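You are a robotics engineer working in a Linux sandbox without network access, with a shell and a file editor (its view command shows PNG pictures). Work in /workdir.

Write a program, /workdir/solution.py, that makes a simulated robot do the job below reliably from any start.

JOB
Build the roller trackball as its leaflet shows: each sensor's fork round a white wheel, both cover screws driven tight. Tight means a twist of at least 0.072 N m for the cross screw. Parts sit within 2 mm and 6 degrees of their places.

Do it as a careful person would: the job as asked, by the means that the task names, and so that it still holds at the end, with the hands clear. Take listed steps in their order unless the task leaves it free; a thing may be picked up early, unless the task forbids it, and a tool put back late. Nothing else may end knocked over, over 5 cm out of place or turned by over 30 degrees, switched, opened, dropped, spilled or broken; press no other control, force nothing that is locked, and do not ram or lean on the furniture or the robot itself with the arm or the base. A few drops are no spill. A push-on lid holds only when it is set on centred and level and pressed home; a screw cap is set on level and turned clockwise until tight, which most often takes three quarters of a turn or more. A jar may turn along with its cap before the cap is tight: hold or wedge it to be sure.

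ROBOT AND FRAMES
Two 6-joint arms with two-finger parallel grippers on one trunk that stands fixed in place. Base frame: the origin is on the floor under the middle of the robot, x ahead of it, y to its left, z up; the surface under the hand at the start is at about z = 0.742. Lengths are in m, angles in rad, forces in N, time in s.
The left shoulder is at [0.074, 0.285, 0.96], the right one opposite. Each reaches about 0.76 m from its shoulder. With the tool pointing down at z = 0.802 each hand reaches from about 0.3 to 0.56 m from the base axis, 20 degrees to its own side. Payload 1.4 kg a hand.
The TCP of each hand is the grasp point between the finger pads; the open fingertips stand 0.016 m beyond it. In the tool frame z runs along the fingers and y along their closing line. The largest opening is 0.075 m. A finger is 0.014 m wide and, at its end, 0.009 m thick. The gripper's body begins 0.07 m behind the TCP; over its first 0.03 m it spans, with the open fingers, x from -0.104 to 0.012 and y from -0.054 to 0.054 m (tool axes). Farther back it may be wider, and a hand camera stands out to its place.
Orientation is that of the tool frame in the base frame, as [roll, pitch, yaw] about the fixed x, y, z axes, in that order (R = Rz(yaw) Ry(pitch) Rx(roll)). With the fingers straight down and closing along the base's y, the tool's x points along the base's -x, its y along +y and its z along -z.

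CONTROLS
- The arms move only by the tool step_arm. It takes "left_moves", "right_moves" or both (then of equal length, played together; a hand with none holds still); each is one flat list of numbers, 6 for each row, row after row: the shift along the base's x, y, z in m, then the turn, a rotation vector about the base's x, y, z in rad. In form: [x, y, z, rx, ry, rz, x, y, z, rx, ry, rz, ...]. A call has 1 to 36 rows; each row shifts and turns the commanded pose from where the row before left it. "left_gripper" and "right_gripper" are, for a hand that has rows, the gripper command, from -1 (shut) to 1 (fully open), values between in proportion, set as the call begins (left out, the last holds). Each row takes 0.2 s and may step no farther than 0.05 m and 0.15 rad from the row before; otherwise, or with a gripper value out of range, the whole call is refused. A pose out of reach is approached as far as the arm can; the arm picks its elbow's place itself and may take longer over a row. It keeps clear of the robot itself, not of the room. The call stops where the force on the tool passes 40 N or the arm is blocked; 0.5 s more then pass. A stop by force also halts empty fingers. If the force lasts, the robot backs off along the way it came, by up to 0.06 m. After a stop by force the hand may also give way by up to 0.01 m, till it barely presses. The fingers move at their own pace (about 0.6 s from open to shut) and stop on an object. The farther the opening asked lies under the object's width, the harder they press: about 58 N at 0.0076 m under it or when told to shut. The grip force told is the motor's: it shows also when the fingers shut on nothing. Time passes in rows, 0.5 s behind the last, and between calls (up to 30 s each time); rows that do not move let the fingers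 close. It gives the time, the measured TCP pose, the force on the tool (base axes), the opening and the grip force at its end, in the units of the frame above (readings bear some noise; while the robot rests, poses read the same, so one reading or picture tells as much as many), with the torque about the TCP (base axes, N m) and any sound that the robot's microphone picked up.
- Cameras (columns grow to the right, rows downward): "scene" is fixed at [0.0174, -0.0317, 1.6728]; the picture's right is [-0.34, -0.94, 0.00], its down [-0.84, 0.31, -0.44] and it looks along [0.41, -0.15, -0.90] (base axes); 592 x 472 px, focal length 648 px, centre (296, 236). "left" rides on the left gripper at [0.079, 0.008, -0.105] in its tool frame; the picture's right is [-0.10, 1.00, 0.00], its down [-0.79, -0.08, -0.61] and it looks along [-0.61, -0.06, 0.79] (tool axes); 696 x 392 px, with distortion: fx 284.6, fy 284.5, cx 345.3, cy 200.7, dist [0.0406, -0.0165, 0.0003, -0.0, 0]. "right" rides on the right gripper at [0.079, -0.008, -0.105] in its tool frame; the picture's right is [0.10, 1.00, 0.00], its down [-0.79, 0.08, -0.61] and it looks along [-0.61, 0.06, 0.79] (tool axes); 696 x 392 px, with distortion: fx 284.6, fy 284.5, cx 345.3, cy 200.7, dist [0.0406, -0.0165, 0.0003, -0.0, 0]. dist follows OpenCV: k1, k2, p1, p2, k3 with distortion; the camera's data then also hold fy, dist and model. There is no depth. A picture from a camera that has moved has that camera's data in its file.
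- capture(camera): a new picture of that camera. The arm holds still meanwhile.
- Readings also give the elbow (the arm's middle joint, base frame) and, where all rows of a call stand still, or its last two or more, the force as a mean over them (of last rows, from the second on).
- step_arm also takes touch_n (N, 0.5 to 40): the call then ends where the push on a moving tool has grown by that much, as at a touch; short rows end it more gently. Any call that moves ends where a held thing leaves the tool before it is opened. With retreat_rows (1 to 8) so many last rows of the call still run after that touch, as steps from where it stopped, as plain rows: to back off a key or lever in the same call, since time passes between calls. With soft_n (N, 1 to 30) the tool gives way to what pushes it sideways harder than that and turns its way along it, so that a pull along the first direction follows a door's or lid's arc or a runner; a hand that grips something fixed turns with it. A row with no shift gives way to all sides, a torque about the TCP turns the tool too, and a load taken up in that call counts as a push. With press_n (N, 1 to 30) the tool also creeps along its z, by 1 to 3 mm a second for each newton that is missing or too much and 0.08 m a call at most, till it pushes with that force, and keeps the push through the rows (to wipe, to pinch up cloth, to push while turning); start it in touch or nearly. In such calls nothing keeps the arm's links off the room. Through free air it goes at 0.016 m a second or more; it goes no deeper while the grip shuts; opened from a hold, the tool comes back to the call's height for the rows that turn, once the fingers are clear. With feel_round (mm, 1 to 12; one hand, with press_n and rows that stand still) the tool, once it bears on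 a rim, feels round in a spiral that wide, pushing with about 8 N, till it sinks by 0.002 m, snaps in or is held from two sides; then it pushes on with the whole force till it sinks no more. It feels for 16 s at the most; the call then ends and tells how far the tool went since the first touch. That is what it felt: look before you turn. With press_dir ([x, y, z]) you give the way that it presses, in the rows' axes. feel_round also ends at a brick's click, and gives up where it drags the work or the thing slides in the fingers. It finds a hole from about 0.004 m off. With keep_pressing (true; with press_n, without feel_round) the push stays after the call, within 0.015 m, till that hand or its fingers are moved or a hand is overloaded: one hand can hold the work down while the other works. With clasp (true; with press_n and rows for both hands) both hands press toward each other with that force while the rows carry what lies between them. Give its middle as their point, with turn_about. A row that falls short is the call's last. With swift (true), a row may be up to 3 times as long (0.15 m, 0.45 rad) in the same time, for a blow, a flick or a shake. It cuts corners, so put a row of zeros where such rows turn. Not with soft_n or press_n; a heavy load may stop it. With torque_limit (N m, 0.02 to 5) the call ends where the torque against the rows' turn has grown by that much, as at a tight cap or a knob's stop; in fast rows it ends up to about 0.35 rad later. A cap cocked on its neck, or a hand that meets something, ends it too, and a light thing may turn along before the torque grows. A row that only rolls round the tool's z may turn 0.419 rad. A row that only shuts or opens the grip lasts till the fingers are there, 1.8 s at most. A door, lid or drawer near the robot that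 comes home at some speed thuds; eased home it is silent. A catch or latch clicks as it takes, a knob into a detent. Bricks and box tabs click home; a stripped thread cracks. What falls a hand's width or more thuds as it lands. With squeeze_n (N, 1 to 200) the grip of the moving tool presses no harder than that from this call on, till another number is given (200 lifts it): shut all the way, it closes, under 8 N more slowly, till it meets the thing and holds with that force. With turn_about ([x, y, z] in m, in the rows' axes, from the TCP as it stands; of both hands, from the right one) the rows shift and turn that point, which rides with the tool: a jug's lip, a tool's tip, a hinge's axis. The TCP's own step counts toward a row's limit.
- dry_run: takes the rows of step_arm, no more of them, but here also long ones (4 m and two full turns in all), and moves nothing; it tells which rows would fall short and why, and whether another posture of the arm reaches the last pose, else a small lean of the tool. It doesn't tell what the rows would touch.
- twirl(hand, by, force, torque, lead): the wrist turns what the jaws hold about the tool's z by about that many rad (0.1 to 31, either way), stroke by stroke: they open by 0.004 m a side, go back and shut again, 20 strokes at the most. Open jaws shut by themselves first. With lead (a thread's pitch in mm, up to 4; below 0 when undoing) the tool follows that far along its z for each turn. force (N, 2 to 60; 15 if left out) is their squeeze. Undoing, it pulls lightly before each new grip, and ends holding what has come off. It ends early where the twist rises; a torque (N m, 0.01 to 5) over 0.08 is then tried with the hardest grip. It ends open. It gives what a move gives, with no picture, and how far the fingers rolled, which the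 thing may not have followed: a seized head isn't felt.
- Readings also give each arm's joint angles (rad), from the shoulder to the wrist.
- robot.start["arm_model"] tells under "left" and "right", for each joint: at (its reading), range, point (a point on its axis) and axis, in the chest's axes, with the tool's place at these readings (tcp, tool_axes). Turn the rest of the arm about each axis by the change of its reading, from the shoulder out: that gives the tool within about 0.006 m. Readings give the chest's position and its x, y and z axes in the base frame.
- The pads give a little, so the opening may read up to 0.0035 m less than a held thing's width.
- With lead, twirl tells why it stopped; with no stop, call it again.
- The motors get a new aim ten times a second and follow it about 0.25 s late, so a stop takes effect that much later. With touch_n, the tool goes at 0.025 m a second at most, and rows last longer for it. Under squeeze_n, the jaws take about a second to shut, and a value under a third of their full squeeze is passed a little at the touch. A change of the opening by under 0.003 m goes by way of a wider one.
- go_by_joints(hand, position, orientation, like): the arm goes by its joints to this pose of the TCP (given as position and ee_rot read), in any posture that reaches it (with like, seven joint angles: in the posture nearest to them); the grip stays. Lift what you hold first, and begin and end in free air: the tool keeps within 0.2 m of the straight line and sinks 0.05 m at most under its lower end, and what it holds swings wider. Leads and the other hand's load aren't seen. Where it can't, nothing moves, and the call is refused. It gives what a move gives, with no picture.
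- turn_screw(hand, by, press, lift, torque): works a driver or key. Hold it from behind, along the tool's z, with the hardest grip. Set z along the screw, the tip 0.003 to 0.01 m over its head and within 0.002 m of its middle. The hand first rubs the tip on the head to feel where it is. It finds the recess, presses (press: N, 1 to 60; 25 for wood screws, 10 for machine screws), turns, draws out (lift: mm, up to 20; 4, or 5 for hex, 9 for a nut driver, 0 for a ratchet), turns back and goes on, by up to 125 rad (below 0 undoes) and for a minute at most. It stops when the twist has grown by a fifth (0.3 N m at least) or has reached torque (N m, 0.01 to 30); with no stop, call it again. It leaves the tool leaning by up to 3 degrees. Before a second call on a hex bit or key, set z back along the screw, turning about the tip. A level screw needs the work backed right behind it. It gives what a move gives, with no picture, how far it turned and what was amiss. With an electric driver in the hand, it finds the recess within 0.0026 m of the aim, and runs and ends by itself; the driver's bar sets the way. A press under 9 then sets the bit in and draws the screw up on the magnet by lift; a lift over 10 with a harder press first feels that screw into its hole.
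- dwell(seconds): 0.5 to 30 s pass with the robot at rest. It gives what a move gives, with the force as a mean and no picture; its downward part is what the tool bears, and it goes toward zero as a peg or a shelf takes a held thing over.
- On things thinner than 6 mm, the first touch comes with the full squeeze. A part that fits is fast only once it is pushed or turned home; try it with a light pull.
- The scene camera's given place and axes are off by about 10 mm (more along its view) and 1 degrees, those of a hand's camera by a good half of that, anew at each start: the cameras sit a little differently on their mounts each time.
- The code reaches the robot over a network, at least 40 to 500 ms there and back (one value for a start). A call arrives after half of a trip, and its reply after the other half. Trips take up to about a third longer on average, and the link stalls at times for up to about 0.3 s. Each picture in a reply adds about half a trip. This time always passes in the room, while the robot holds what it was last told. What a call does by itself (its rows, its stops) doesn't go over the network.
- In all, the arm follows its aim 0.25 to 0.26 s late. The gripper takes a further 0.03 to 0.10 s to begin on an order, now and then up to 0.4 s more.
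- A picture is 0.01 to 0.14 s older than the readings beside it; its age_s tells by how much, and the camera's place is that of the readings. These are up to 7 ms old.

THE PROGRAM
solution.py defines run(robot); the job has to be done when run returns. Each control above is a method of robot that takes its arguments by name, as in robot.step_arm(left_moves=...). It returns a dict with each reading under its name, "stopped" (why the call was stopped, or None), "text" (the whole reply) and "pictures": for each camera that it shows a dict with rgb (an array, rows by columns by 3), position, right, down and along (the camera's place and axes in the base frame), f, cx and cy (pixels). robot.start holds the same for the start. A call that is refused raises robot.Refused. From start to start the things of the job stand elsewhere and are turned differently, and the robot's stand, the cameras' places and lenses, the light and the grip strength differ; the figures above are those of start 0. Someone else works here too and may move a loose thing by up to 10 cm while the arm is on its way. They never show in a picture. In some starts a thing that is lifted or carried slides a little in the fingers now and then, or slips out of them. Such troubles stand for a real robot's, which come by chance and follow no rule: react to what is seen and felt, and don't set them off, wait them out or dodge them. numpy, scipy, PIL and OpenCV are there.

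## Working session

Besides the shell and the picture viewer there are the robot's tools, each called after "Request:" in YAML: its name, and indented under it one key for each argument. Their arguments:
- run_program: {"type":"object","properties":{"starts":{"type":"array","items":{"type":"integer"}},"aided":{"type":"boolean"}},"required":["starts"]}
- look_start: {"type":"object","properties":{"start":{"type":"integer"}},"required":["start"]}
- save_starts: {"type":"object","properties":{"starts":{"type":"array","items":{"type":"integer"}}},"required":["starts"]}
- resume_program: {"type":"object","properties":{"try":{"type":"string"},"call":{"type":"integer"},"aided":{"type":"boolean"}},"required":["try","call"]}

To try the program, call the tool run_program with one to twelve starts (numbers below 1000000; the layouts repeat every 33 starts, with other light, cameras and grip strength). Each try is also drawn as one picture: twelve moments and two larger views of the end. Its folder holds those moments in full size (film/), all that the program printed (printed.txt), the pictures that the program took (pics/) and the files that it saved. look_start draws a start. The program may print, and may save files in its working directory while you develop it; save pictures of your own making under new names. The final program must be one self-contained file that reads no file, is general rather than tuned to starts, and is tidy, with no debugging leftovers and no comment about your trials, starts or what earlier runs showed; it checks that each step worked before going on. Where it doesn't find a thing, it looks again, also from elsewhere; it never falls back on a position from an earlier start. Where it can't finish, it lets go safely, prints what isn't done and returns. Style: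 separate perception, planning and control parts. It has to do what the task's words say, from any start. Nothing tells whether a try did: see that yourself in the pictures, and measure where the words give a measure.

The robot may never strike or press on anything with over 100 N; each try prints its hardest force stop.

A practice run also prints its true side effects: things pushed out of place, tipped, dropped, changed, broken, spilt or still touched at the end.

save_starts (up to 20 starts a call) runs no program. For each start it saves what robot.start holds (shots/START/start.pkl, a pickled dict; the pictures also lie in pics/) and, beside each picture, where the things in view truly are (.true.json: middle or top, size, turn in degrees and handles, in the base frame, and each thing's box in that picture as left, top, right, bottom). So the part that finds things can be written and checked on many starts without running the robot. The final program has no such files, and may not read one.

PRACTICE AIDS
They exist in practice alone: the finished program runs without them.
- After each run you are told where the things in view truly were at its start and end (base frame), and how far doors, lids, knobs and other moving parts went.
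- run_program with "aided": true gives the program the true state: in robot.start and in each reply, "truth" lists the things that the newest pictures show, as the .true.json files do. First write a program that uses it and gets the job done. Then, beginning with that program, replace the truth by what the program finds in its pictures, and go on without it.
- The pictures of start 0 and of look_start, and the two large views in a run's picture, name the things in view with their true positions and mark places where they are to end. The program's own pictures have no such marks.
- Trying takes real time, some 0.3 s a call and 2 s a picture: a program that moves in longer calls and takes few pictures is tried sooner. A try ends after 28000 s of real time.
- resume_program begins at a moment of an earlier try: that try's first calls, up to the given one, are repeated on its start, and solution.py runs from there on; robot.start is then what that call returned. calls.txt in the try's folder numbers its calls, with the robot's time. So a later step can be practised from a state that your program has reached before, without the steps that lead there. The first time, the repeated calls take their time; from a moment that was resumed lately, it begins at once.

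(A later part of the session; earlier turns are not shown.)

```bash
cd /workdir && cat src/i_arm.py src/j_handle.py
```

```text
# ======================================================================================
# Control
# ======================================================================================

def eased(count):
    """Shares of a way, from just after its start to its end, that begin and end gently."""
    return (1 - np.cos(np.pi * np.arange(1, count + 1) / count)) / 2


class Arm:
    """Moves one soft arm: it leads each joint by its friction, and learns that friction as it goes."""

    STIFFNESS = np.array([80, 80, 80, 10, 10, 10])
    BANDS = np.array([9, 26.5, 16, 13.5, 15, 12.3]) * 1e-3
    CENTRES = np.array([0, -4, -2.5, -2, 0, 0]) * 1e-3
    SCATTER = np.array([2.0, 3.0, 3.5, 3.0, 2.0, 2.0]) * 1e-3

    def __init__(self, robot, world, name):
        self.robot, self.world, self.name = robot, world, name
        self.hand, self.chain = world.hands[name], world.hands[name].chain
        self.command = self.chain.tool_at(self.hand.read)
        self.adrift = False
        self.friction = np.c_[self.CENTRES, self.BANDS]
        self.friction_spread = np.array([np.diag([3e-3, 0.2 * band]) ** 2 for band in self.BANDS])

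    def call(self, control, **arguments):
        """Runs one of the robot's controls and takes in its readings."""
        reply = getattr(self.robot, control)(**arguments)
        for hand in self.world.hands.values():
            hand.note(reply)
        return reply

    def let_drift(self):
        """Notes that the robot has moved the commanded pose by itself."""
        self.command, self.adrift = self.chain.tool_at(self.hand.read), True

    def send(self, commands, **options):
        """Commands a row of joint readings, as steps of the tool."""
        rows = []
        for goal in self.chain.tool_at(np.array(commands)):
            gap = gap_between(self.command, goal)
            count = int(max(np.linalg.norm(gap[:3]) / 0.049, np.linalg.norm(gap[3:]) / 0.147)) + 1
            rows += [gap / count] * count
            self.command = goal
        for first in range(0, len(rows), 36):
            reply = self.call("step_arm", **{self.name + "_moves": np.concatenate(rows[first:first + 36]).tolist()}, **options)
            reason = reply["stopped"] or next((key for key in reply if "out of reach" in key), None)
            if reason:
                self.let_drift()
                raise Trouble(reason)

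    def follow(self, path, push=0.0, opening=None):
        """Takes the joints along a path of true angles, pushes down at its end, and leaves them slack."""
        at, reads = self.hand.read, self.hand.read_of(np.array(path))
        ways, commands = np.zeros(6), []
        for read, (centre, band) in zip(reads, self.friction.T + self.loaded(reads)):
            moving = np.abs(read - at) > 4e-4
            ways, at = np.where(moving, np.sign(read - at), ways), np.where(moving, read, at)
            commands.append(at + centre + ways * band)
        if push:
            load = -push * self.chain.jacobian(path[-1])[2] / self.STIFFNESS
            commands += [commands[-1] + load / 2, commands[-1] + load]
        commands += [commands[-1]] * 2 + [at + centre]
        self.send(np.clip(commands, *self.chain.limits.T), **self.jaws(opening))
        if not push and not self.adrift:
            self.learn(ways, at - self.hand.read)

    def loaded(self, reads):
        """How the arm's weight shifts and widens the friction of the shoulder and the elbow."""
        tools, points, axes = self.chain.forward(reads)
        masses = np.stack([points[:, 2], points[:, 3], tools[:, :3] @ [-0.03, 0, -0.1, 1]], 1)
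        loads = np.zeros((len(reads), 1, 6))
        for joint, usual in ((1, 0.8), (2, 0.4)):
            loads[:, 0, joint] = np.abs(np.cross(axes[:, joint, None], masses - points[:, joint, None])[..., 2] @ [1, 0.8, 1]) - usual
        return loads * [[-6e-3], [26e-3]]

    def learn(self, ways, lags):
        for joint in np.flatnonzero(ways):
            slope = np.array([1, ways[joint]])
            spread = self.friction_spread[joint] + np.diag([1.0e-3, 0.5e-3]) ** 2
            gain = spread @ slope / (slope @ spread @ slope + self.SCATTER[joint] ** 2)
            self.friction[joint] += gain * np.clip(lags[joint], -8e-3, 8e-3)
            self.friction_spread[joint] = spread - np.outer(gain, slope @ spread)
        usual, leeway = np.c_[self.CENTRES, self.BANDS], np.c_[2 * self.SCATTER, 0.4 * self.BANDS]
        self.friction = np.clip(self.friction, usual - leeway, usual + leeway)

    def jaws(self, opening):
        return {} if opening is None else {self.name + "_gripper": float(np.clip(opening / 0.0375 - 1, -1, 1))}

    def set_jaws(self, opening, **options):
        self.send([self.chain.solve(self.command)] * 2, **self.jaws(opening), **options)

    def swing(self, stations, opening=None):
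        """Moves by the joints through some stations."""
        stations = np.array([self.hand.joints(), *stations])
        places = self.chain.tool_at(stations)[:, :3, 3]
        rows = np.maximum(np.linalg.norm(np.diff(places, axis=0), axis=1) / 0.026,
                          np.abs(np.diff(stations, axis=0)).max(1) / 0.085) + 0.1
        marks = np.r_[0, np.cumsum(rows)]
        shares = eased(int(marks[-1]) + 3) * marks[-1]
        self.follow(np.array([np.interp(shares, marks, column) for column in stations.T]).T, opening=opening)

    def line(self, goals, pace, start=None):
        """Joint angles along straight lines through some poses of the tool."""
        poses = [self.hand.where() if start is None else start]
        for goal in goals:
            gap = gap_between(poses[-1], goal)
            count = int(max(np.linalg.norm(gap[:3]) / pace, np.linalg.norm(gap[3:]) / (8 * pace))) + 2
            poses += [moved_by(poses[-1], gap * share) for share in eased(count)]
        path = self.chain.solve(np.array(poses[1:]))
        if self.chain.leeway(self.hand.read_of(path)).min() < -0.02:
            raise Trouble(f"the {self.name} hand cannot reach that far")
        return list(path)

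    def slide(self, *goals, pace=6 * MM, push=0.0):
        self.follow(self.line(goals, pace), push)

    def rise(self, height, pace=6 * MM):
        self.slide(shift(z=height) @ self.hand.where(), pace=pace)

    def resync(self):
        """Makes the commanded pose known again; the hand has to be in free air."""
        tool = self.chain.tool_at(self.hand.read)
        self.call("go_by_joints", hand=self.name, position=tool[:3, 3].tolist(),
                  orientation=Rotation.from_matrix(tool[:3, :3]).as_euler("xyz").tolist())
        self.command, self.adrift = tool, False
        self.set_jaws(None)

    def misfit(self, goal, point, size):
        """The weighted error at a point of the tool, and how each joint changes it."""
        tool, weights = self.hand.where(), np.array([1, 1, 1, 0.6 * size, 0.6 * size, size])
        slopes = adjoint(pose(-tool[:3, :3] @ point)) @ self.chain.jacobian(self.hand.joints())
        return weights * gap_between(tool @ pose(point), goal @ pose(point)), weights[:, None] * slopes

    def trim(self, goal, point, size, tolerance, landing=False):
        """Works off a small error with as few joints as will do; for a landing the shoulder is left to finish it."""
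        for patience in np.linspace(1, 2.4, 12):
            error, slopes = self.misfit(goal, point, size)
            if landing:
                aside = np.eye(6) - np.outer(unit(slopes[:, 1]), unit(slopes[:, 1]))
                error, slopes = aside @ error, aside @ slopes
            if np.linalg.norm(error) < tolerance * patience:
                return
            steps = [np.linalg.lstsq(slopes * used, error, rcond=1e-3)[0]
                     for used in itertools.product((0, 1), (0,) if landing else (0, 1), *[(0, 1)] * 4) if any(used)]
            scatter = (0.6 * self.SCATTER * np.linalg.norm(slopes, axis=0)) ** 2
            step = min(steps, key=lambda step: np.sum((error - slopes @ step) ** 2) + scatter @ (np.abs(step) > 1e-9)
                       + (8 * MM) ** 2 * step @ step)
            self.follow([self.hand.joints() + step])

    def poised(self, goal, height):
        """The pose from which the shoulder alone brings the tool down by a height to a goal."""
        joints = self.chain.solve(goal)
        joints[1] += height / self.chain.jacobian(joints)[2, 1]
        return self.chain.tool_at(joints)

    def land(self, goal, point, depth, push):
        """Lowers the tool by the shoulder alone to the height of a goal, then straight on by a depth."""
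        error, slopes = self.misfit(goal, point, 0)
        path = [self.hand.joints() + np.eye(6)[1] * share * error[2] / slopes[2, 1] for share in eased(5)]
        rim = self.chain.tool_at(path[-1])
        self.follow(path + [path[-1]] + self.line([shift(z=-depth) @ rim], 1.5 * MM, rim), push)

    def view(self):
        return View(self.hand, Picture(self.robot.capture(camera=self.name)["pictures"][self.name], self.hand.gain))


class Missing(Trouble):
    """A thing is not where it was believed to be."""

    def __init__(self, thing):
        super().__init__(f"the {thing.name} is not where it was expected")
        thing.lost = True


class Handler:
    """The skills that the steps of the job are made of: looking, taking, fitting and laying down."""

    OUTLOOKS = dict(right=[(0.25, -0.34, 0.97, 0, -14), (0.33, -0.34, 0.97, 0, 0), (0.41, -0.34, 0.97, 0, 17),
                           (0.41, -0.13, 0.97, 0, 17), (0.33, -0.13, 0.96, 0, 0), (0.25, -0.13, 0.97, 0, -14)],
                    left=[(0.25, 0.12, 0.97, 0, -14), (0.33, 0.12, 0.96, 0, 0), (0.41, 0.12, 0.97, 0, 17)])
    PARKS = dict(left=tool_down(0.25, 0.42, 0.98, 20), right=tool_down(0.25, -0.45, 0.98, -20))
    IN_JAWS = np.array([0.6 * MM, 0.15 * MM, 0.6 * MM, 0.4 * DEG, 0.6 * DEG, 0.4 * DEG])
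    SLIPPED = np.array([3 * MM, 0.3 * MM, 3 * MM, 1 * DEG, 5 * DEG, 1 * DEG])
    COCKED = np.array([0.6 * MM, 0.3 * MM, 0.6 * MM, 10 * DEG, 4 * DEG, 0.4 * DEG])
    IN_SEAT = np.array([1.2 * MM, 1.2 * MM, 1.0 * MM, 1.5 * DEG, 1.5 * DEG, 2 * DEG])

    def __init__(self, robot):
        self.world = World(robot.start)
        self.things = self.world.things
        self.survey = Survey(self.world)
        self.planner = Planner(self.world, self.survey)
        self.arms = {name: Arm(robot, self.world, name) for name in HANDS}

    def held_by(self, arm):
        return next((thing for thing in self.things.values() if thing.carrier is arm.hand), None)

    def travel(self, arm, goal, opening=None):
        """Takes a hand to a pose by a clear way."""
        if arm.adrift:
            arm.swing([self.planner.lifted(arm.hand, arm.hand.joints(), 0.05)])
            arm.resync()
        arm.swing(self.planner.way(arm.hand, arm.chain.solve(goal)), opening)

    def park(self, arm):
        if np.linalg.norm(gap_between(arm.hand.where(), self.PARKS[arm.name])[:3]) > 0.04:
            self.travel(arm, self.PARKS[arm.name], None if self.held_by(arm) else 0.075)

    def use(self, hand):
        """The arm of a hand, once the other arm is out of its way."""
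        self.park(next(arm for arm in self.arms.values() if arm.hand is not hand))
        return self.arms[hand.name]

    def look_around(self):
        """Surveys the table with both hand cameras; returns the names of the large things not seen."""
        views = []
        for name, outlooks in self.OUTLOOKS.items():
            arm = self.use(self.world.hands[name])
            for outlook in outlooks:
                goal = arm.chain.tool_at(arm.hand.true_of(arm.chain.solve(tool_down(*outlook))))
                self.travel(arm, goal, None if self.held_by(arm) else 0.075)
                views.append(arm.view())
        return self.survey.take_in(views)

    def look(self, arm, wanted=None):
        """Takes a picture and learns from the things on the table that it shows; one of them has to show."""
        view = arm.view()
        self.world.age(view)
        lying = [thing for thing in self.things.values() if thing.carrier is None and not thing.lost]
        for thing in sorted(lying, key=lambda thing: thing is wanted):
            if thing is wanted:
                if not self.world.observe(view, thing, least=0.4):
                    raise Missing(thing)
            elif thing in self.survey.wanted and view.shows(apply(thing.where(), thing.shape.points)).mean() > 0.45:
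                self.world.observe(view, thing, least=0.53)
        return view

    def locate(self, arm, thing):
        """Looks at a thing that lies on the table or on another thing."""
        view = self.look(arm, thing.root())
        if thing.carrier and not self.world.inspect(view, thing, self.IN_SEAT):
            raise Missing(thing)

    def check_held(self, view, thing, fresh=False):
        """Measures how a thing sits in the jaws; once that is known, only a clear slip changes the belief."""
        pivot, believed = inverse(thing.frame) @ spot(0, 0, 11), inverse(view.camera()) @ thing.where()

        def match(spread, start=None):
            return self.world.match(view, thing, adjoint(pivot) @ np.diag(spread ** 2) @ adjoint(pivot).T, start)

        if thing.shape is SCREW:
            fit = max((match(self.COCKED, believed @ pivot @ turn(x=sideways * DEG, y=forward * DEG) @ inverse(pivot))
                       for sideways in (0, -6, 6, -12, 12, -18, 18) for forward in (0, -10, 10)), key=lambda fit: fit.count)
        else:
            near, far = match(self.IN_JAWS), match(self.SLIPPED)
            fit = far if far.count > 1.35 * near.count and far.share > 0.5 else near
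        if fit.share < 0.3:
            raise Trouble(f"the {thing.name} does not sit in the hand as expected")
        step = step_of(inverse(believed) @ fit.frame)
        if fresh or step @ fit.information @ step > 80:
            thing.frame = thing.frame @ nudge(step)

    def take(self, hand, thing, grip, lift=Planner.HOVER):
        """Picks a thing up, and checks that it is in the hand."""
        arm = self.use(hand)
        if thing.carrier is None:
            self.world.loosen(thing, [1 * MM, 1 * MM, 0, 0, 0, 0.5 * DEG])
        self.travel(arm, shift(z=Planner.HOVER) @ thing.where() @ grip.frame, grip.opening)
        self.locate(arm, thing)
        arm.slide(shift(z=14 * MM) @ thing.where() @ grip.frame, thing.where() @ grip.frame)
        self.locate(arm, thing)
        arm.trim(thing.where() @ grip.frame, np.array([0, 0, 11 * MM]), 20 * MM, 0.35 * MM if thing.shape is SCREW else 0.6 * MM)
        base = thing.root()
        arm.set_jaws(0, squeeze_n=200)
        if not -4.5 * MM < hand.opening - grip.width < 2 * MM:
            arm.set_jaws(grip.opening)
            arm.rise(Planner.HOVER)
            raise Trouble(f"the jaws did not close on the {thing.name} as expected")
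        # The jaws centre and square what they close on.
        offset = step_of(inverse(hand.where()) @ thing.where() @ grip.frame) * [1, 0, 1, 0, 1, thing.shape in (COVER, HOUSING)]
        thing.carrier, thing.frame, thing.grip = hand, nudge(offset) @ inverse(grip.frame), grip
        if base is not thing:
            self.world.loosen(base, [1 * MM, 1 * MM, 0, 0, 0, 0.5 * DEG])
        arm.slide(shift(z=8 * MM) @ hand.where(), shift(z=lift) @ hand.where())
        self.check_held(arm.view(), thing, fresh=True)

    def release(self, arm, thing, carrier):
        """Opens the jaws and lifts the hand off a thing."""
        arm.set_jaws(thing.grip.opening)
        if carrier is None:
            thing.frame, thing.carrier = levelled(thing.where(), LYING_DRIVER if thing.shape is DRIVER else np.eye(4)), None
            self.world.set_down(thing, 2 * MM)
        else:
            thing.hand_over(carrier)
        arm.slide(shift(z=14 * MM) @ arm.hand.where(), shift(z=Planner.HOVER) @ arm.hand.where())

    def lay_down(self, thing, place):
        """Sets a held thing down on the table, and looks where it has come to lie."""
        arm = self.use(thing.carrier)
        self.travel(arm, shift(z=0.05 if thing.shape is HOUSING else Planner.HOVER) @ place @ inverse(thing.frame))
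        self.check_held(self.look(arm), thing)
        goal = place @ inverse(thing.frame)
        arm.slide(shift(z=4 * MM) @ goal)
        arm.slide(shift(z=-1 * MM) @ goal, pace=1.5 * MM, push=1.0)
        self.release(arm, thing, None)
        self.locate(arm, thing)

    def insert(self, thing, seat, entry, lift, push):
        """Lowers a held part into its seat in the housing; it meets the seat's rim at a height over it."""
        arm, housing = self.use(thing.carrier), self.things["housing"]
        size = np.ptp(thing.shape.corners, axis=0)[:2].max() / 2

        def goal(height):
            return shift(z=height) @ housing.where() @ seat @ inverse(thing.frame)

        def above_seat():
            return (inverse(housing.where() @ seat) @ thing.where())[2, 3]

        self.travel(arm, goal(lift))
        self.check_held(self.look(arm, housing), thing)
        depth = min(entry + 0.5 * MM, 4.5 * MM)
        for attempt in range(7):
            tip = apply(thing.frame, [0, 0, thing.shape.corners[:, 2].min()])
            aside = spot(*(0.6 * np.sqrt(attempt) * np.array([np.cos(2.4 * attempt), np.sin(2.4 * attempt)])), 0)
            arm.slide(*[goal(entry + 8 * MM)][:attempt == 0], arm.poised(aside @ goal(entry), 3.5 * MM))
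            self.check_held(self.look(arm, None if thing.shape is COVER else housing), thing)
            arm.trim(aside @ goal(entry), tip, size, 0.35 * MM, landing=True)
            arm.land(aside @ goal(entry), tip, depth, 1.0)
            self.world.loosen(housing, [0.7 * MM, 0.7 * MM, 0, 0, 0, 0.5 * DEG])
            if above_seat() < max(entry - 0.45 * depth, 1.8 * MM):
                arm.slide(shift(z=-above_seat() - 1 * MM) @ arm.hand.where(), pace=2 * MM, push=push)
                if above_seat() < max(0.25 * entry, 1.6 * MM):
                    self.release(arm, thing, housing)
                    thing.frame = seat
                    return
            arm.rise((lift if thing.shape is COVER else entry + 5 * MM) - above_seat())
            self.check_held(self.look(arm, housing), thing)
        arm.rise(lift - above_seat())
        raise Trouble(f"the {thing.name} does not go into its seat")
```

```bash
cd /workdir && cat src/d_match.py src/e_world.py
```

```text
# ======================================================================================
# Perception
# ======================================================================================

class Picture:
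    """A hand camera's picture, with its colours scaled so that the table has its usual tint."""

    def __init__(self, data, gain=np.ones(3)):
        self.rgb = data["rgb"].astype(np.float32) / 255 * np.float32(gain)
        self.focal = np.array([data["f"], data.get("fy", data["f"])])
        self.centre = np.array([data["cx"], data["cy"]])
        self.distortion = np.array(data.get("dist", np.zeros(5)), float)
        self.height, self.width = self.rgb.shape[:2]
        self.softened = {}

    def rebalance(self, gain):
        self.rgb, self.softened = self.rgb * np.float32(gain), {}

    def project(self, points):
        """Pixels of points that are given in the camera's frame."""
        x, y = np.moveaxis(points[..., :2] / np.maximum(points[..., 2:], 1e-3), -1, 0)
        k1, k2, p1, p2, k3 = self.distortion
        r2 = np.minimum(x * x + y * y, 3.0)
        scale = 1 + r2 * (k1 + r2 * (k2 + r2 * k3))
        bent = np.stack([x * scale + 2 * p1 * x * y + p2 * (r2 + 2 * x * x),
                         y * scale + 2 * p2 * x * y + p1 * (r2 + 2 * y * y)], -1)
        return bent * self.focal + self.centre

    def rays(self, pixels):
        """Unit rays, in the camera's frame, through pixels."""
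        pixels = np.asarray(pixels, float).reshape(-1, 2)
        rays = np.c_[(pixels - self.centre) / self.focal, np.ones(len(pixels))]
        for _ in range(4):
            rays[:, :2] += (pixels - self.project(rays)) / self.focal
        return unit(rays)

    def holds(self, pixels, margin=3):
        return ((pixels > margin) & (pixels < [self.width - 1 - margin, self.height - 1 - margin])).all(-1)

    def sample(self, pixels, blur=0.0):
        """Colours at a two-dimensional array of pixels."""
        if blur not in self.softened:
            self.softened[blur] = cv2.GaussianBlur(self.rgb, (0, 0), blur) if blur else self.rgb
        return cv2.remap(self.softened[blur], pixels.astype(np.float32), None, cv2.INTER_LINEAR,
                         borderMode=cv2.BORDER_REPLICATE)


def cast_into(bodies, rays, up):
    """Depth and expected colour along camera rays; bodies are (shape, pose in the camera's frame)."""
    depth = np.full(len(rays), np.inf)
    colour = np.tile(COLOURS["table"], (len(rays), 1))
    for shape, frame in bodies:
        reach, piece, normal = shape.cast(inverse(frame)[:3, 3], rays @ frame[:3, :3])
        hit = reach < depth
        light = 0.55 + 0.45 * np.clip(normal[hit] @ (up @ frame[:3, :3]), 0, 1)
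        depth[hit] = reach[hit]
        colour[hit] = np.array([COLOURS[name] for name in shape.materials])[piece[hit]] * light[:, None]
    return depth, colour


class Edges:
    """The edges that a shape should show in a picture, with the change of colour across each."""

    def __init__(self, picture, shape, frame, others, up):
        self.picture = picture
        index = shape.outline(inverse(frame)[:3, 3])
        points = apply(frame, shape.points[index])
        tangents = shape.tangents[index] @ frame[:3, :3].T
        sideways = np.cross(tangents, unit(points))
        keep = (points[:, 2] > 0.02) & picture.holds(picture.project(points)) & (np.linalg.norm(sideways, axis=1) > 0.2)
        index, points, tangents, sideways = index[keep], points[keep], tangents[keep], unit(sideways[keep])
        rays, count = unit(points), len(points)
        aside = sideways * 0.7 / picture.focal[0]
        depth, colour = cast_into([(shape, frame)] + list(others),
                                  unit(np.vstack([rays, rays - aside, rays + aside])), up)
        before, after = colour[count:2 * count], colour[2 * count:]
        change = (after - before) / (0.25 + (after + before).mean(1, keepdims=True) / 2)
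        change = change + 1.0 * (change - change.mean(1, keepdims=True))
        shiny = np.isnan(change[:, 0])
        depth = depth.reshape(3, count) - np.linalg.norm(points, axis=1)
        stepped = np.abs(np.minimum(depth[1], 1) - np.minimum(depth[2], 1)) > 1.5 * MM
        plain = np.isnan(before[:, 0]) != np.isnan(after[:, 0])
        keep = (depth[0] > -0.15 * MM) & np.where(shiny, stepped | plain, np.linalg.norm(change, axis=1) > 0.42)
        self.index, self.shiny = index[keep], shiny[keep]
        self.change = unit(np.where(shiny[:, None], 1.0, change)[keep])
        self.points = shape.points[self.index]
        self.pixels = picture.project(points[keep])
        along = unit(picture.project(points[keep] + 1e-4 * tangents[keep]) - self.pixels)
        self.normals = np.c_[-along[:, 1], along[:, 0]]
        flip = ((picture.project(points[keep] + 1e-4 * sideways[keep]) - self.pixels) * self.normals).sum(1) < 0
        self.normals[flip] *= -1

    def response(self, reach, blur):
        """How well the picture shows each edge, at offsets along its normal."""
        offsets = np.arange(-reach - 1, reach + 1.01, 0.5)
        line = self.pixels[:, None] + offsets[None, :, None] * self.normals[:, None]
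        along = self.normals[:, None, ::-1] * [1, -1]
        profile = sum(self.picture.sample(line + k * along, blur) for k in (-0.9, 0, 0.9)) / 3
        slope = (profile[:, 2:] - profile[:, :-2]) * (1 + blur) / (0.25 + profile.mean((1, 2)))[:, None, None]
        response = np.einsum("nkc,nc->nk", slope, self.change)
        response[self.shiny] = np.linalg.norm(slope[self.shiny], axis=2)
        return offsets[1:-1], response

    def search(self, reach, blur):
        """Finds each edge's nearest strong match: sets its offset (pixels) and its weight."""
        offsets, response = self.response(reach, blur)
        left, middle, right = response[:, :-2], response[:, 1:-1], response[:, 2:]
        merit = np.where((middle >= left) & (middle > right), np.clip(middle, 0, 0.6), 0)
        best = (merit * np.exp(-0.5 * (offsets[1:-1] / (0.7 * reach)) ** 2)).argmax(1)
        rows = np.arange(len(best))
        left, middle, right = left[rows, best], middle[rows, best], right[rows, best]
        self.offsets = offsets[1:-1][best] + np.clip(0.25 * (right - left) / np.maximum(2 * middle - left - right, 1e-6), -0.5, 0.5)
        self.weights = np.clip((merit[rows, best] - 0.04) / 0.16, 0, 1)
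        self.targets = self.pixels + self.offsets[:, None] * self.normals

    def best_shift(self, reach):
        """The shift of the whole outline, in pixels, at which the picture agrees with it most."""
        offsets, response = self.response(int(1.42 * reach) + 1, 1.0)
        response = np.clip(response, -0.1, 0.3)
        grid = np.array(list(itertools.product(np.arange(-reach, reach + 0.1), repeat=2)))
        column = np.rint((self.normals @ grid.T - offsets[0]) * 2).astype(int)
        merit = np.take_along_axis(response, column, 1).sum(0)
        return grid[(merit * (1 - 0.1 * (grid ** 2).sum(1) / reach ** 2)).argmax()]

    def misfit(self, frame):
        """Residuals (pixels) at a pose, and their derivatives by a step in the shape's own frame."""
        points = apply(frame, self.points)
        residuals = ((self.picture.project(points) - self.targets) * self.normals).sum(1)
        scaled = self.normals * self.picture.focal / points[:, 2:]
        gradient = np.c_[scaled, -(scaled * points[:, :2]).sum(1) / points[:, 2]] @ frame[:3, :3]
        return residuals, np.c_[gradient, np.cross(self.points, gradient)]


class Fit:
    """A shape's pose in a camera's frame, how sure it is, and what share of its edges was found."""

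    def __init__(self, frame, information=np.zeros((6, 6)), share=0.0, count=0):
        self.frame, self.information, self.share, self.count = frame, information, share, count


def fit_shape(picture, shape, guess, spread, others=(), up=None, reach=6, start=None):
    """Refines a guessed pose; spread is its uncertainty (six values or a covariance, own frame)."""
    up = guess[:3, 2] if up is None else up
    prior = np.linalg.inv(np.diag(np.square(spread)) if np.ndim(spread) == 1 else spread)
    frame, swell = guess if start is None else start, 0.0
    for stage, (width, blur) in enumerate([(4, 1.0), (2.5, 0.6), (1.5, 0.0), (1.5, 0.0)]):
        edges = Edges(picture, shape, frame, others, up)
        if len(edges.index) < 8:
            return Fit(guess)
        slid = np.zeros(len(edges.index))
        if stage == 0 and reach > 2:
            slide = edges.best_shift(reach)
            edges.pixels, slid = edges.pixels + slide, edges.normals @ slide
        edges.search(width, blur)
        polarity = np.where(edges.shiny, 0, edges.change.sum(1) / np.sqrt(3))
        noise = 0.25 * np.sqrt(1 + len(edges.index) / 25) * (1 + blur)
        for iteration in range(5):
            residuals, slopes = edges.misfit(frame)
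            residuals = residuals + swell * polarity
            judged = residuals + slid if iteration == 0 else residuals
            weights = edges.weights / (1 + (judged / (0.3 * width)) ** 2) ** 2 / noise ** 2
            slopes = np.c_[slopes, polarity]
            normal = slopes.T @ (slopes * weights[:, None])
            pull = slopes.T @ (residuals * weights) + np.r_[prior @ step_of(inverse(guess) @ frame), swell * 25]
            normal[6, 6] += 25
            information = normal[:6, :6] - np.outer(normal[6, :6], normal[6, :6]) / normal[6, 6]
            normal[:6, :6] += prior
            step = -np.linalg.solve(normal, pull)
            frame, swell = frame @ nudge(step), swell + step[6]
    found = edges.weights * (np.abs(residuals) < 0.8)
    return Fit(frame, information, found.mean() / shape.clarity, found.sum())


def refit(picture, shape, guess, spread, others, up, reach, start=None):
    """Fits once with a wide search and, where that was wide, again from its result."""
    fit = fit_shape(picture, shape, guess, spread, others, up, reach, start)
    return fit_shape(picture, shape, guess, spread, others, up, 3, fit.frame) if reach > 4 else fit


class Thing:
    """A thing's shape and its pose, in the base frame or on the thing or hand that carries it."""

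    def __init__(self, name, shape, frame, carrier=None):
        self.name, self.shape, self.frame, self.carrier = name, shape, frame, carrier
        self.lost, self.grip = False, None

    def where(self):
        return self.frame if self.carrier is None else self.carrier.where() @ self.frame

    def root(self):
        """The thing on the table, or the hand, that bears this one."""
        return self.carrier.root() if isinstance(self.carrier, Thing) else self.carrier or self

    def hand_over(self, carrier):
        """Changes the carrier and keeps the place."""
        self.frame = self.where() if carrier is None else inverse(carrier.where()) @ self.where()
        self.carrier = carrier

    def correct(self, step):
        self.frame = self.frame @ nudge(step)


class Hand:
    """Where a hand truly is: its joint readings, their errors, and its camera's true mount."""

    # A joint's error has a lasting part, a part that grows with its angle, and a passing part.
    LASTING = np.array([20, 30, 30, 50, 50, 60]) * 1e-3
    GROWING = np.array([25, 30, 30, 30, 30, 20]) * 1e-3
    PASSING = np.array([4, 6, 6, 6, 5, 5]) * 1e-3
    USUAL = np.array([0.5, 0.5, 1.6, 1.0, 1.57, 0.0])

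    def __init__(self, name, start):
        self.name = name
        self.chain = Chain(start["arm_model"][name], np.array(start["chest position"]))
        self.errors = np.zeros(18)
        self.note(start)
        self.last_seen = self.read
        data = start["pictures"][name]
        axes = Rotation.from_matrix(np.array([data["right"], data["down"], data["along"]]).T).as_matrix()
        self.mount = inverse(self.chain.tool_at(self.read)) @ pose(data["position"], axes)
        self.mount_spread = None
        self.gain = np.ones(3)

    def note(self, reply):
        tool = pose(reply[self.name + "_position"], Rotation.from_euler("xyz", reply[self.name + "_ee_rot"]).as_matrix())
        self.read, self.opening = self.chain.solve(tool), reply[self.name + "_width"]

    def true_of(self, read):
        return read + self.errors[:6] + self.errors[6:12] * (read - self.USUAL) + self.errors[12:]

    def read_of(self, joints):
        return (joints - self.errors[:6] - self.errors[12:] + self.errors[6:12] * self.USUAL) / (1 + self.errors[6:12])

    def joints(self):
        return self.true_of(self.read)

    def where(self):
        return self.chain.tool_at(self.joints())

    def shape(self):
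        return jaws(round(self.opening / MM * 2) / 2)

    def correct(self, step):
        self.errors += step

    def calibrate(self, picture):
        """Works out the camera's mount from how it sees the fingers."""
        guess, spread, starts = inverse(self.mount), self.mount_spread, [(0, 3)]
        if spread is None:
            spread = adjoint(self.mount) @ np.diag(np.square([4e-3, 4e-3, 10e-3, 0.01, 0.01, 0.01])) @ adjoint(self.mount).T
            starts = [(depth, 30) for depth in range(-18, 19, 6)]
        fit = max((refit(picture, self.shape(), guess, spread, (), -guess[:3, 2], reach, shift(z=depth * MM) @ guess)
                   for depth, reach in starts), key=lambda fit: fit.share)
        if fit.share > 0.52:
            self.mount = inverse(fit.frame)
            self.mount_spread = np.linalg.inv(np.linalg.inv(spread) + 0.5 * fit.information)


class View:
    """A picture together with the hand that took it and the readings of that moment."""

    def __init__(self, hand, picture):
        self.hand, self.picture = hand, picture
        self.read, self.jaws = hand.read, hand.shape()

    def open(self):
        return open_pixels(self)

    def tints(self):
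        return tints_of(self)

    def joints(self):
        return self.hand.true_of(self.read)

    def camera(self):
        return self.hand.chain.tool_at(self.joints()) @ self.hand.mount

    def shows(self, points):
        """Which of some points lie in the picture and not behind the hand's own fingers."""
        local = apply(inverse(self.camera()), points)
        pixels = self.picture.project(local)[None].astype(np.float32)
        return (cv2.remap(self.open, pixels, None, cv2.INTER_NEAREST)[0] > 0) & (local[:, 2] > 0.02)


class World:
    """What the program believes: a Kalman filter over the arms' errors and the things on the table."""

    LYING = np.array([0, 0, 0.2 * MM, 0.1 * DEG, 0.1 * DEG, 0])

    def __init__(self, start):
        self.hands = {name: Hand(name, start) for name in HANDS}
        self.things = {}
        self.slots = {}
        self.covariance = np.zeros((0, 0))
        for hand in self.hands.values():
            self.enrol(hand, np.r_[Hand.LASTING, Hand.GROWING, Hand.PASSING])

    def enrol(self, owner, spread):
        """Starts afresh the filter's estimate of a hand or a thing."""
        if owner not in self.slots:
            self.slots[owner] = np.arange(len(spread)) + len(self.covariance)
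            self.covariance = np.pad(self.covariance, (0, len(spread)))
        slot = self.slots[owner]
        self.covariance[slot], self.covariance[:, slot] = 0, 0
        self.covariance[slot, slot] = np.square(spread)

    def set_down(self, thing, slack=5 * MM):
        """Takes a thing as lying on the table, about where it is believed to be."""
        thing.hand_over(None)
        self.things[thing.name] = thing
        self.enrol(thing, np.hypot(self.LYING, [slack, slack, 0, 0, 0, slack * 10]))
        if thing.shape is DRIVER:
            self.loosen(thing, [0, 0, 1.5 * MM, 0, 2 * DEG, 0])
        if thing.shape is BALL:
            self.loosen(thing, [0, 0, 3 * MM, 0, 0, 0])

    def loosen(self, thing, spread):
        slot = self.slots[thing]
        self.covariance[slot, slot] += np.square(spread)

    def turn_over(self, thing, angle):
        """Turns the frame of a thing on the table about its upright axis, and its uncertainty with it."""
        slot, back = self.slots[thing], adjoint(turn(z=-angle))
        thing.frame = thing.frame @ turn(z=angle)
        self.covariance[slot] = back @ self.covariance[slot]
        self.covariance[:, slot] = self.covariance[:, slot] @ back.T

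    def age(self, view):
        """The passing part of an arm's errors fades as the arm moves on."""
        hand, slot = view.hand, self.slots[view.hand][12:]
        keep = np.exp(-np.abs(view.read - hand.last_seen).max() / 0.7 - 0.015)
        hand.last_seen = view.read
        hand.errors[12:] *= keep
        self.covariance[slot] *= keep
        self.covariance[:, slot] *= keep
        self.covariance[slot, slot] += (1 - keep ** 2) * Hand.PASSING ** 2

    def bodies(self, view, without=None):
        """Everything that may hide an edge, in the camera's frame."""
        back = inverse(view.camera())
        bodies = [(thing.shape, back @ thing.where()) for thing in self.things.values()
                  if without is None or thing.name != without.name]
        bodies += [(hand.shape(), back @ hand.where()) for hand in self.hands.values() if hand is not view.hand]
        return bodies + [(view.jaws, inverse(view.hand.mount))]

    def sensitivity(self, view, thing):
        """How the thing's pose in the picture changes with each entry of the filter."""
        matrix = np.zeros((6, len(self.covariance)))
        if thing in self.slots:
            matrix[:, self.slots[thing]] = np.eye(6)
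        chain, joints = view.hand.chain, view.joints()
        moving = adjoint(inverse(thing.frame) @ pose(chain.tool_at(joints)[:3, 3])) @ chain.jacobian(joints)
        matrix[:, self.slots[view.hand]] = -np.hstack([moving, moving * (view.read - Hand.USUAL), moving])
        return matrix

    def doubt(self, view, thing):
        """The covariance of a thing's pose in a picture, in the thing's own frame."""
        matrix = self.sensitivity(view, thing)
        return matrix @ self.covariance @ matrix.T + np.diag(np.square([0.1 * MM] * 3 + [0.05 * DEG] * 3))

    def match(self, view, thing, spread, start=None):
        """Fits a thing's shape to a picture, without changing any belief."""
        back = inverse(view.camera())
        guess = back @ thing.where()
        doubt = np.sqrt(np.diag(spread)[:3].max()) if np.ndim(spread) == 2 else max(spread[:3])
        reach = int(np.clip(2.5 * doubt * view.picture.focal[0] / np.linalg.norm(guess[:3, 3]), 3, 16))
        return refit(view.picture, thing.shape, guess, spread, self.bodies(view, thing), back[:3, 2],
                     reach if start is None else 3, start)

    def observe(self, view, thing, start=None, least=0.45):
        """Updates the filter from a thing on the table; returns its fit if the picture shows it."""
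        matrix, spread = self.sensitivity(view, thing), self.doubt(view, thing)
        fit = self.match(view, thing, spread, start)
        if fit.share < least or fit.count < 15:
            return None
        precision = np.linalg.inv(spread)
        gain = self.covariance @ matrix.T @ precision
        change = gain @ step_of(inverse(thing.frame) @ view.camera() @ fit.frame)
        self.covariance -= gain @ (spread - np.linalg.inv(precision + fit.information)) @ gain.T
        for owner, slot in self.slots.items():
            if getattr(owner, "carrier", None) is None:
                owner.correct(change[slot])
        return fit

    def inspect(self, view, thing, spread, least=0.33):
        """Updates a thing's pose on its carrier; returns its fit if the picture shows it."""
        fit = self.match(view, thing, spread)
        if fit.share < least or fit.count < 10:
            return None
        thing.frame = inverse(thing.carrier.where()) @ view.camera() @ fit.frame
        return fit
```

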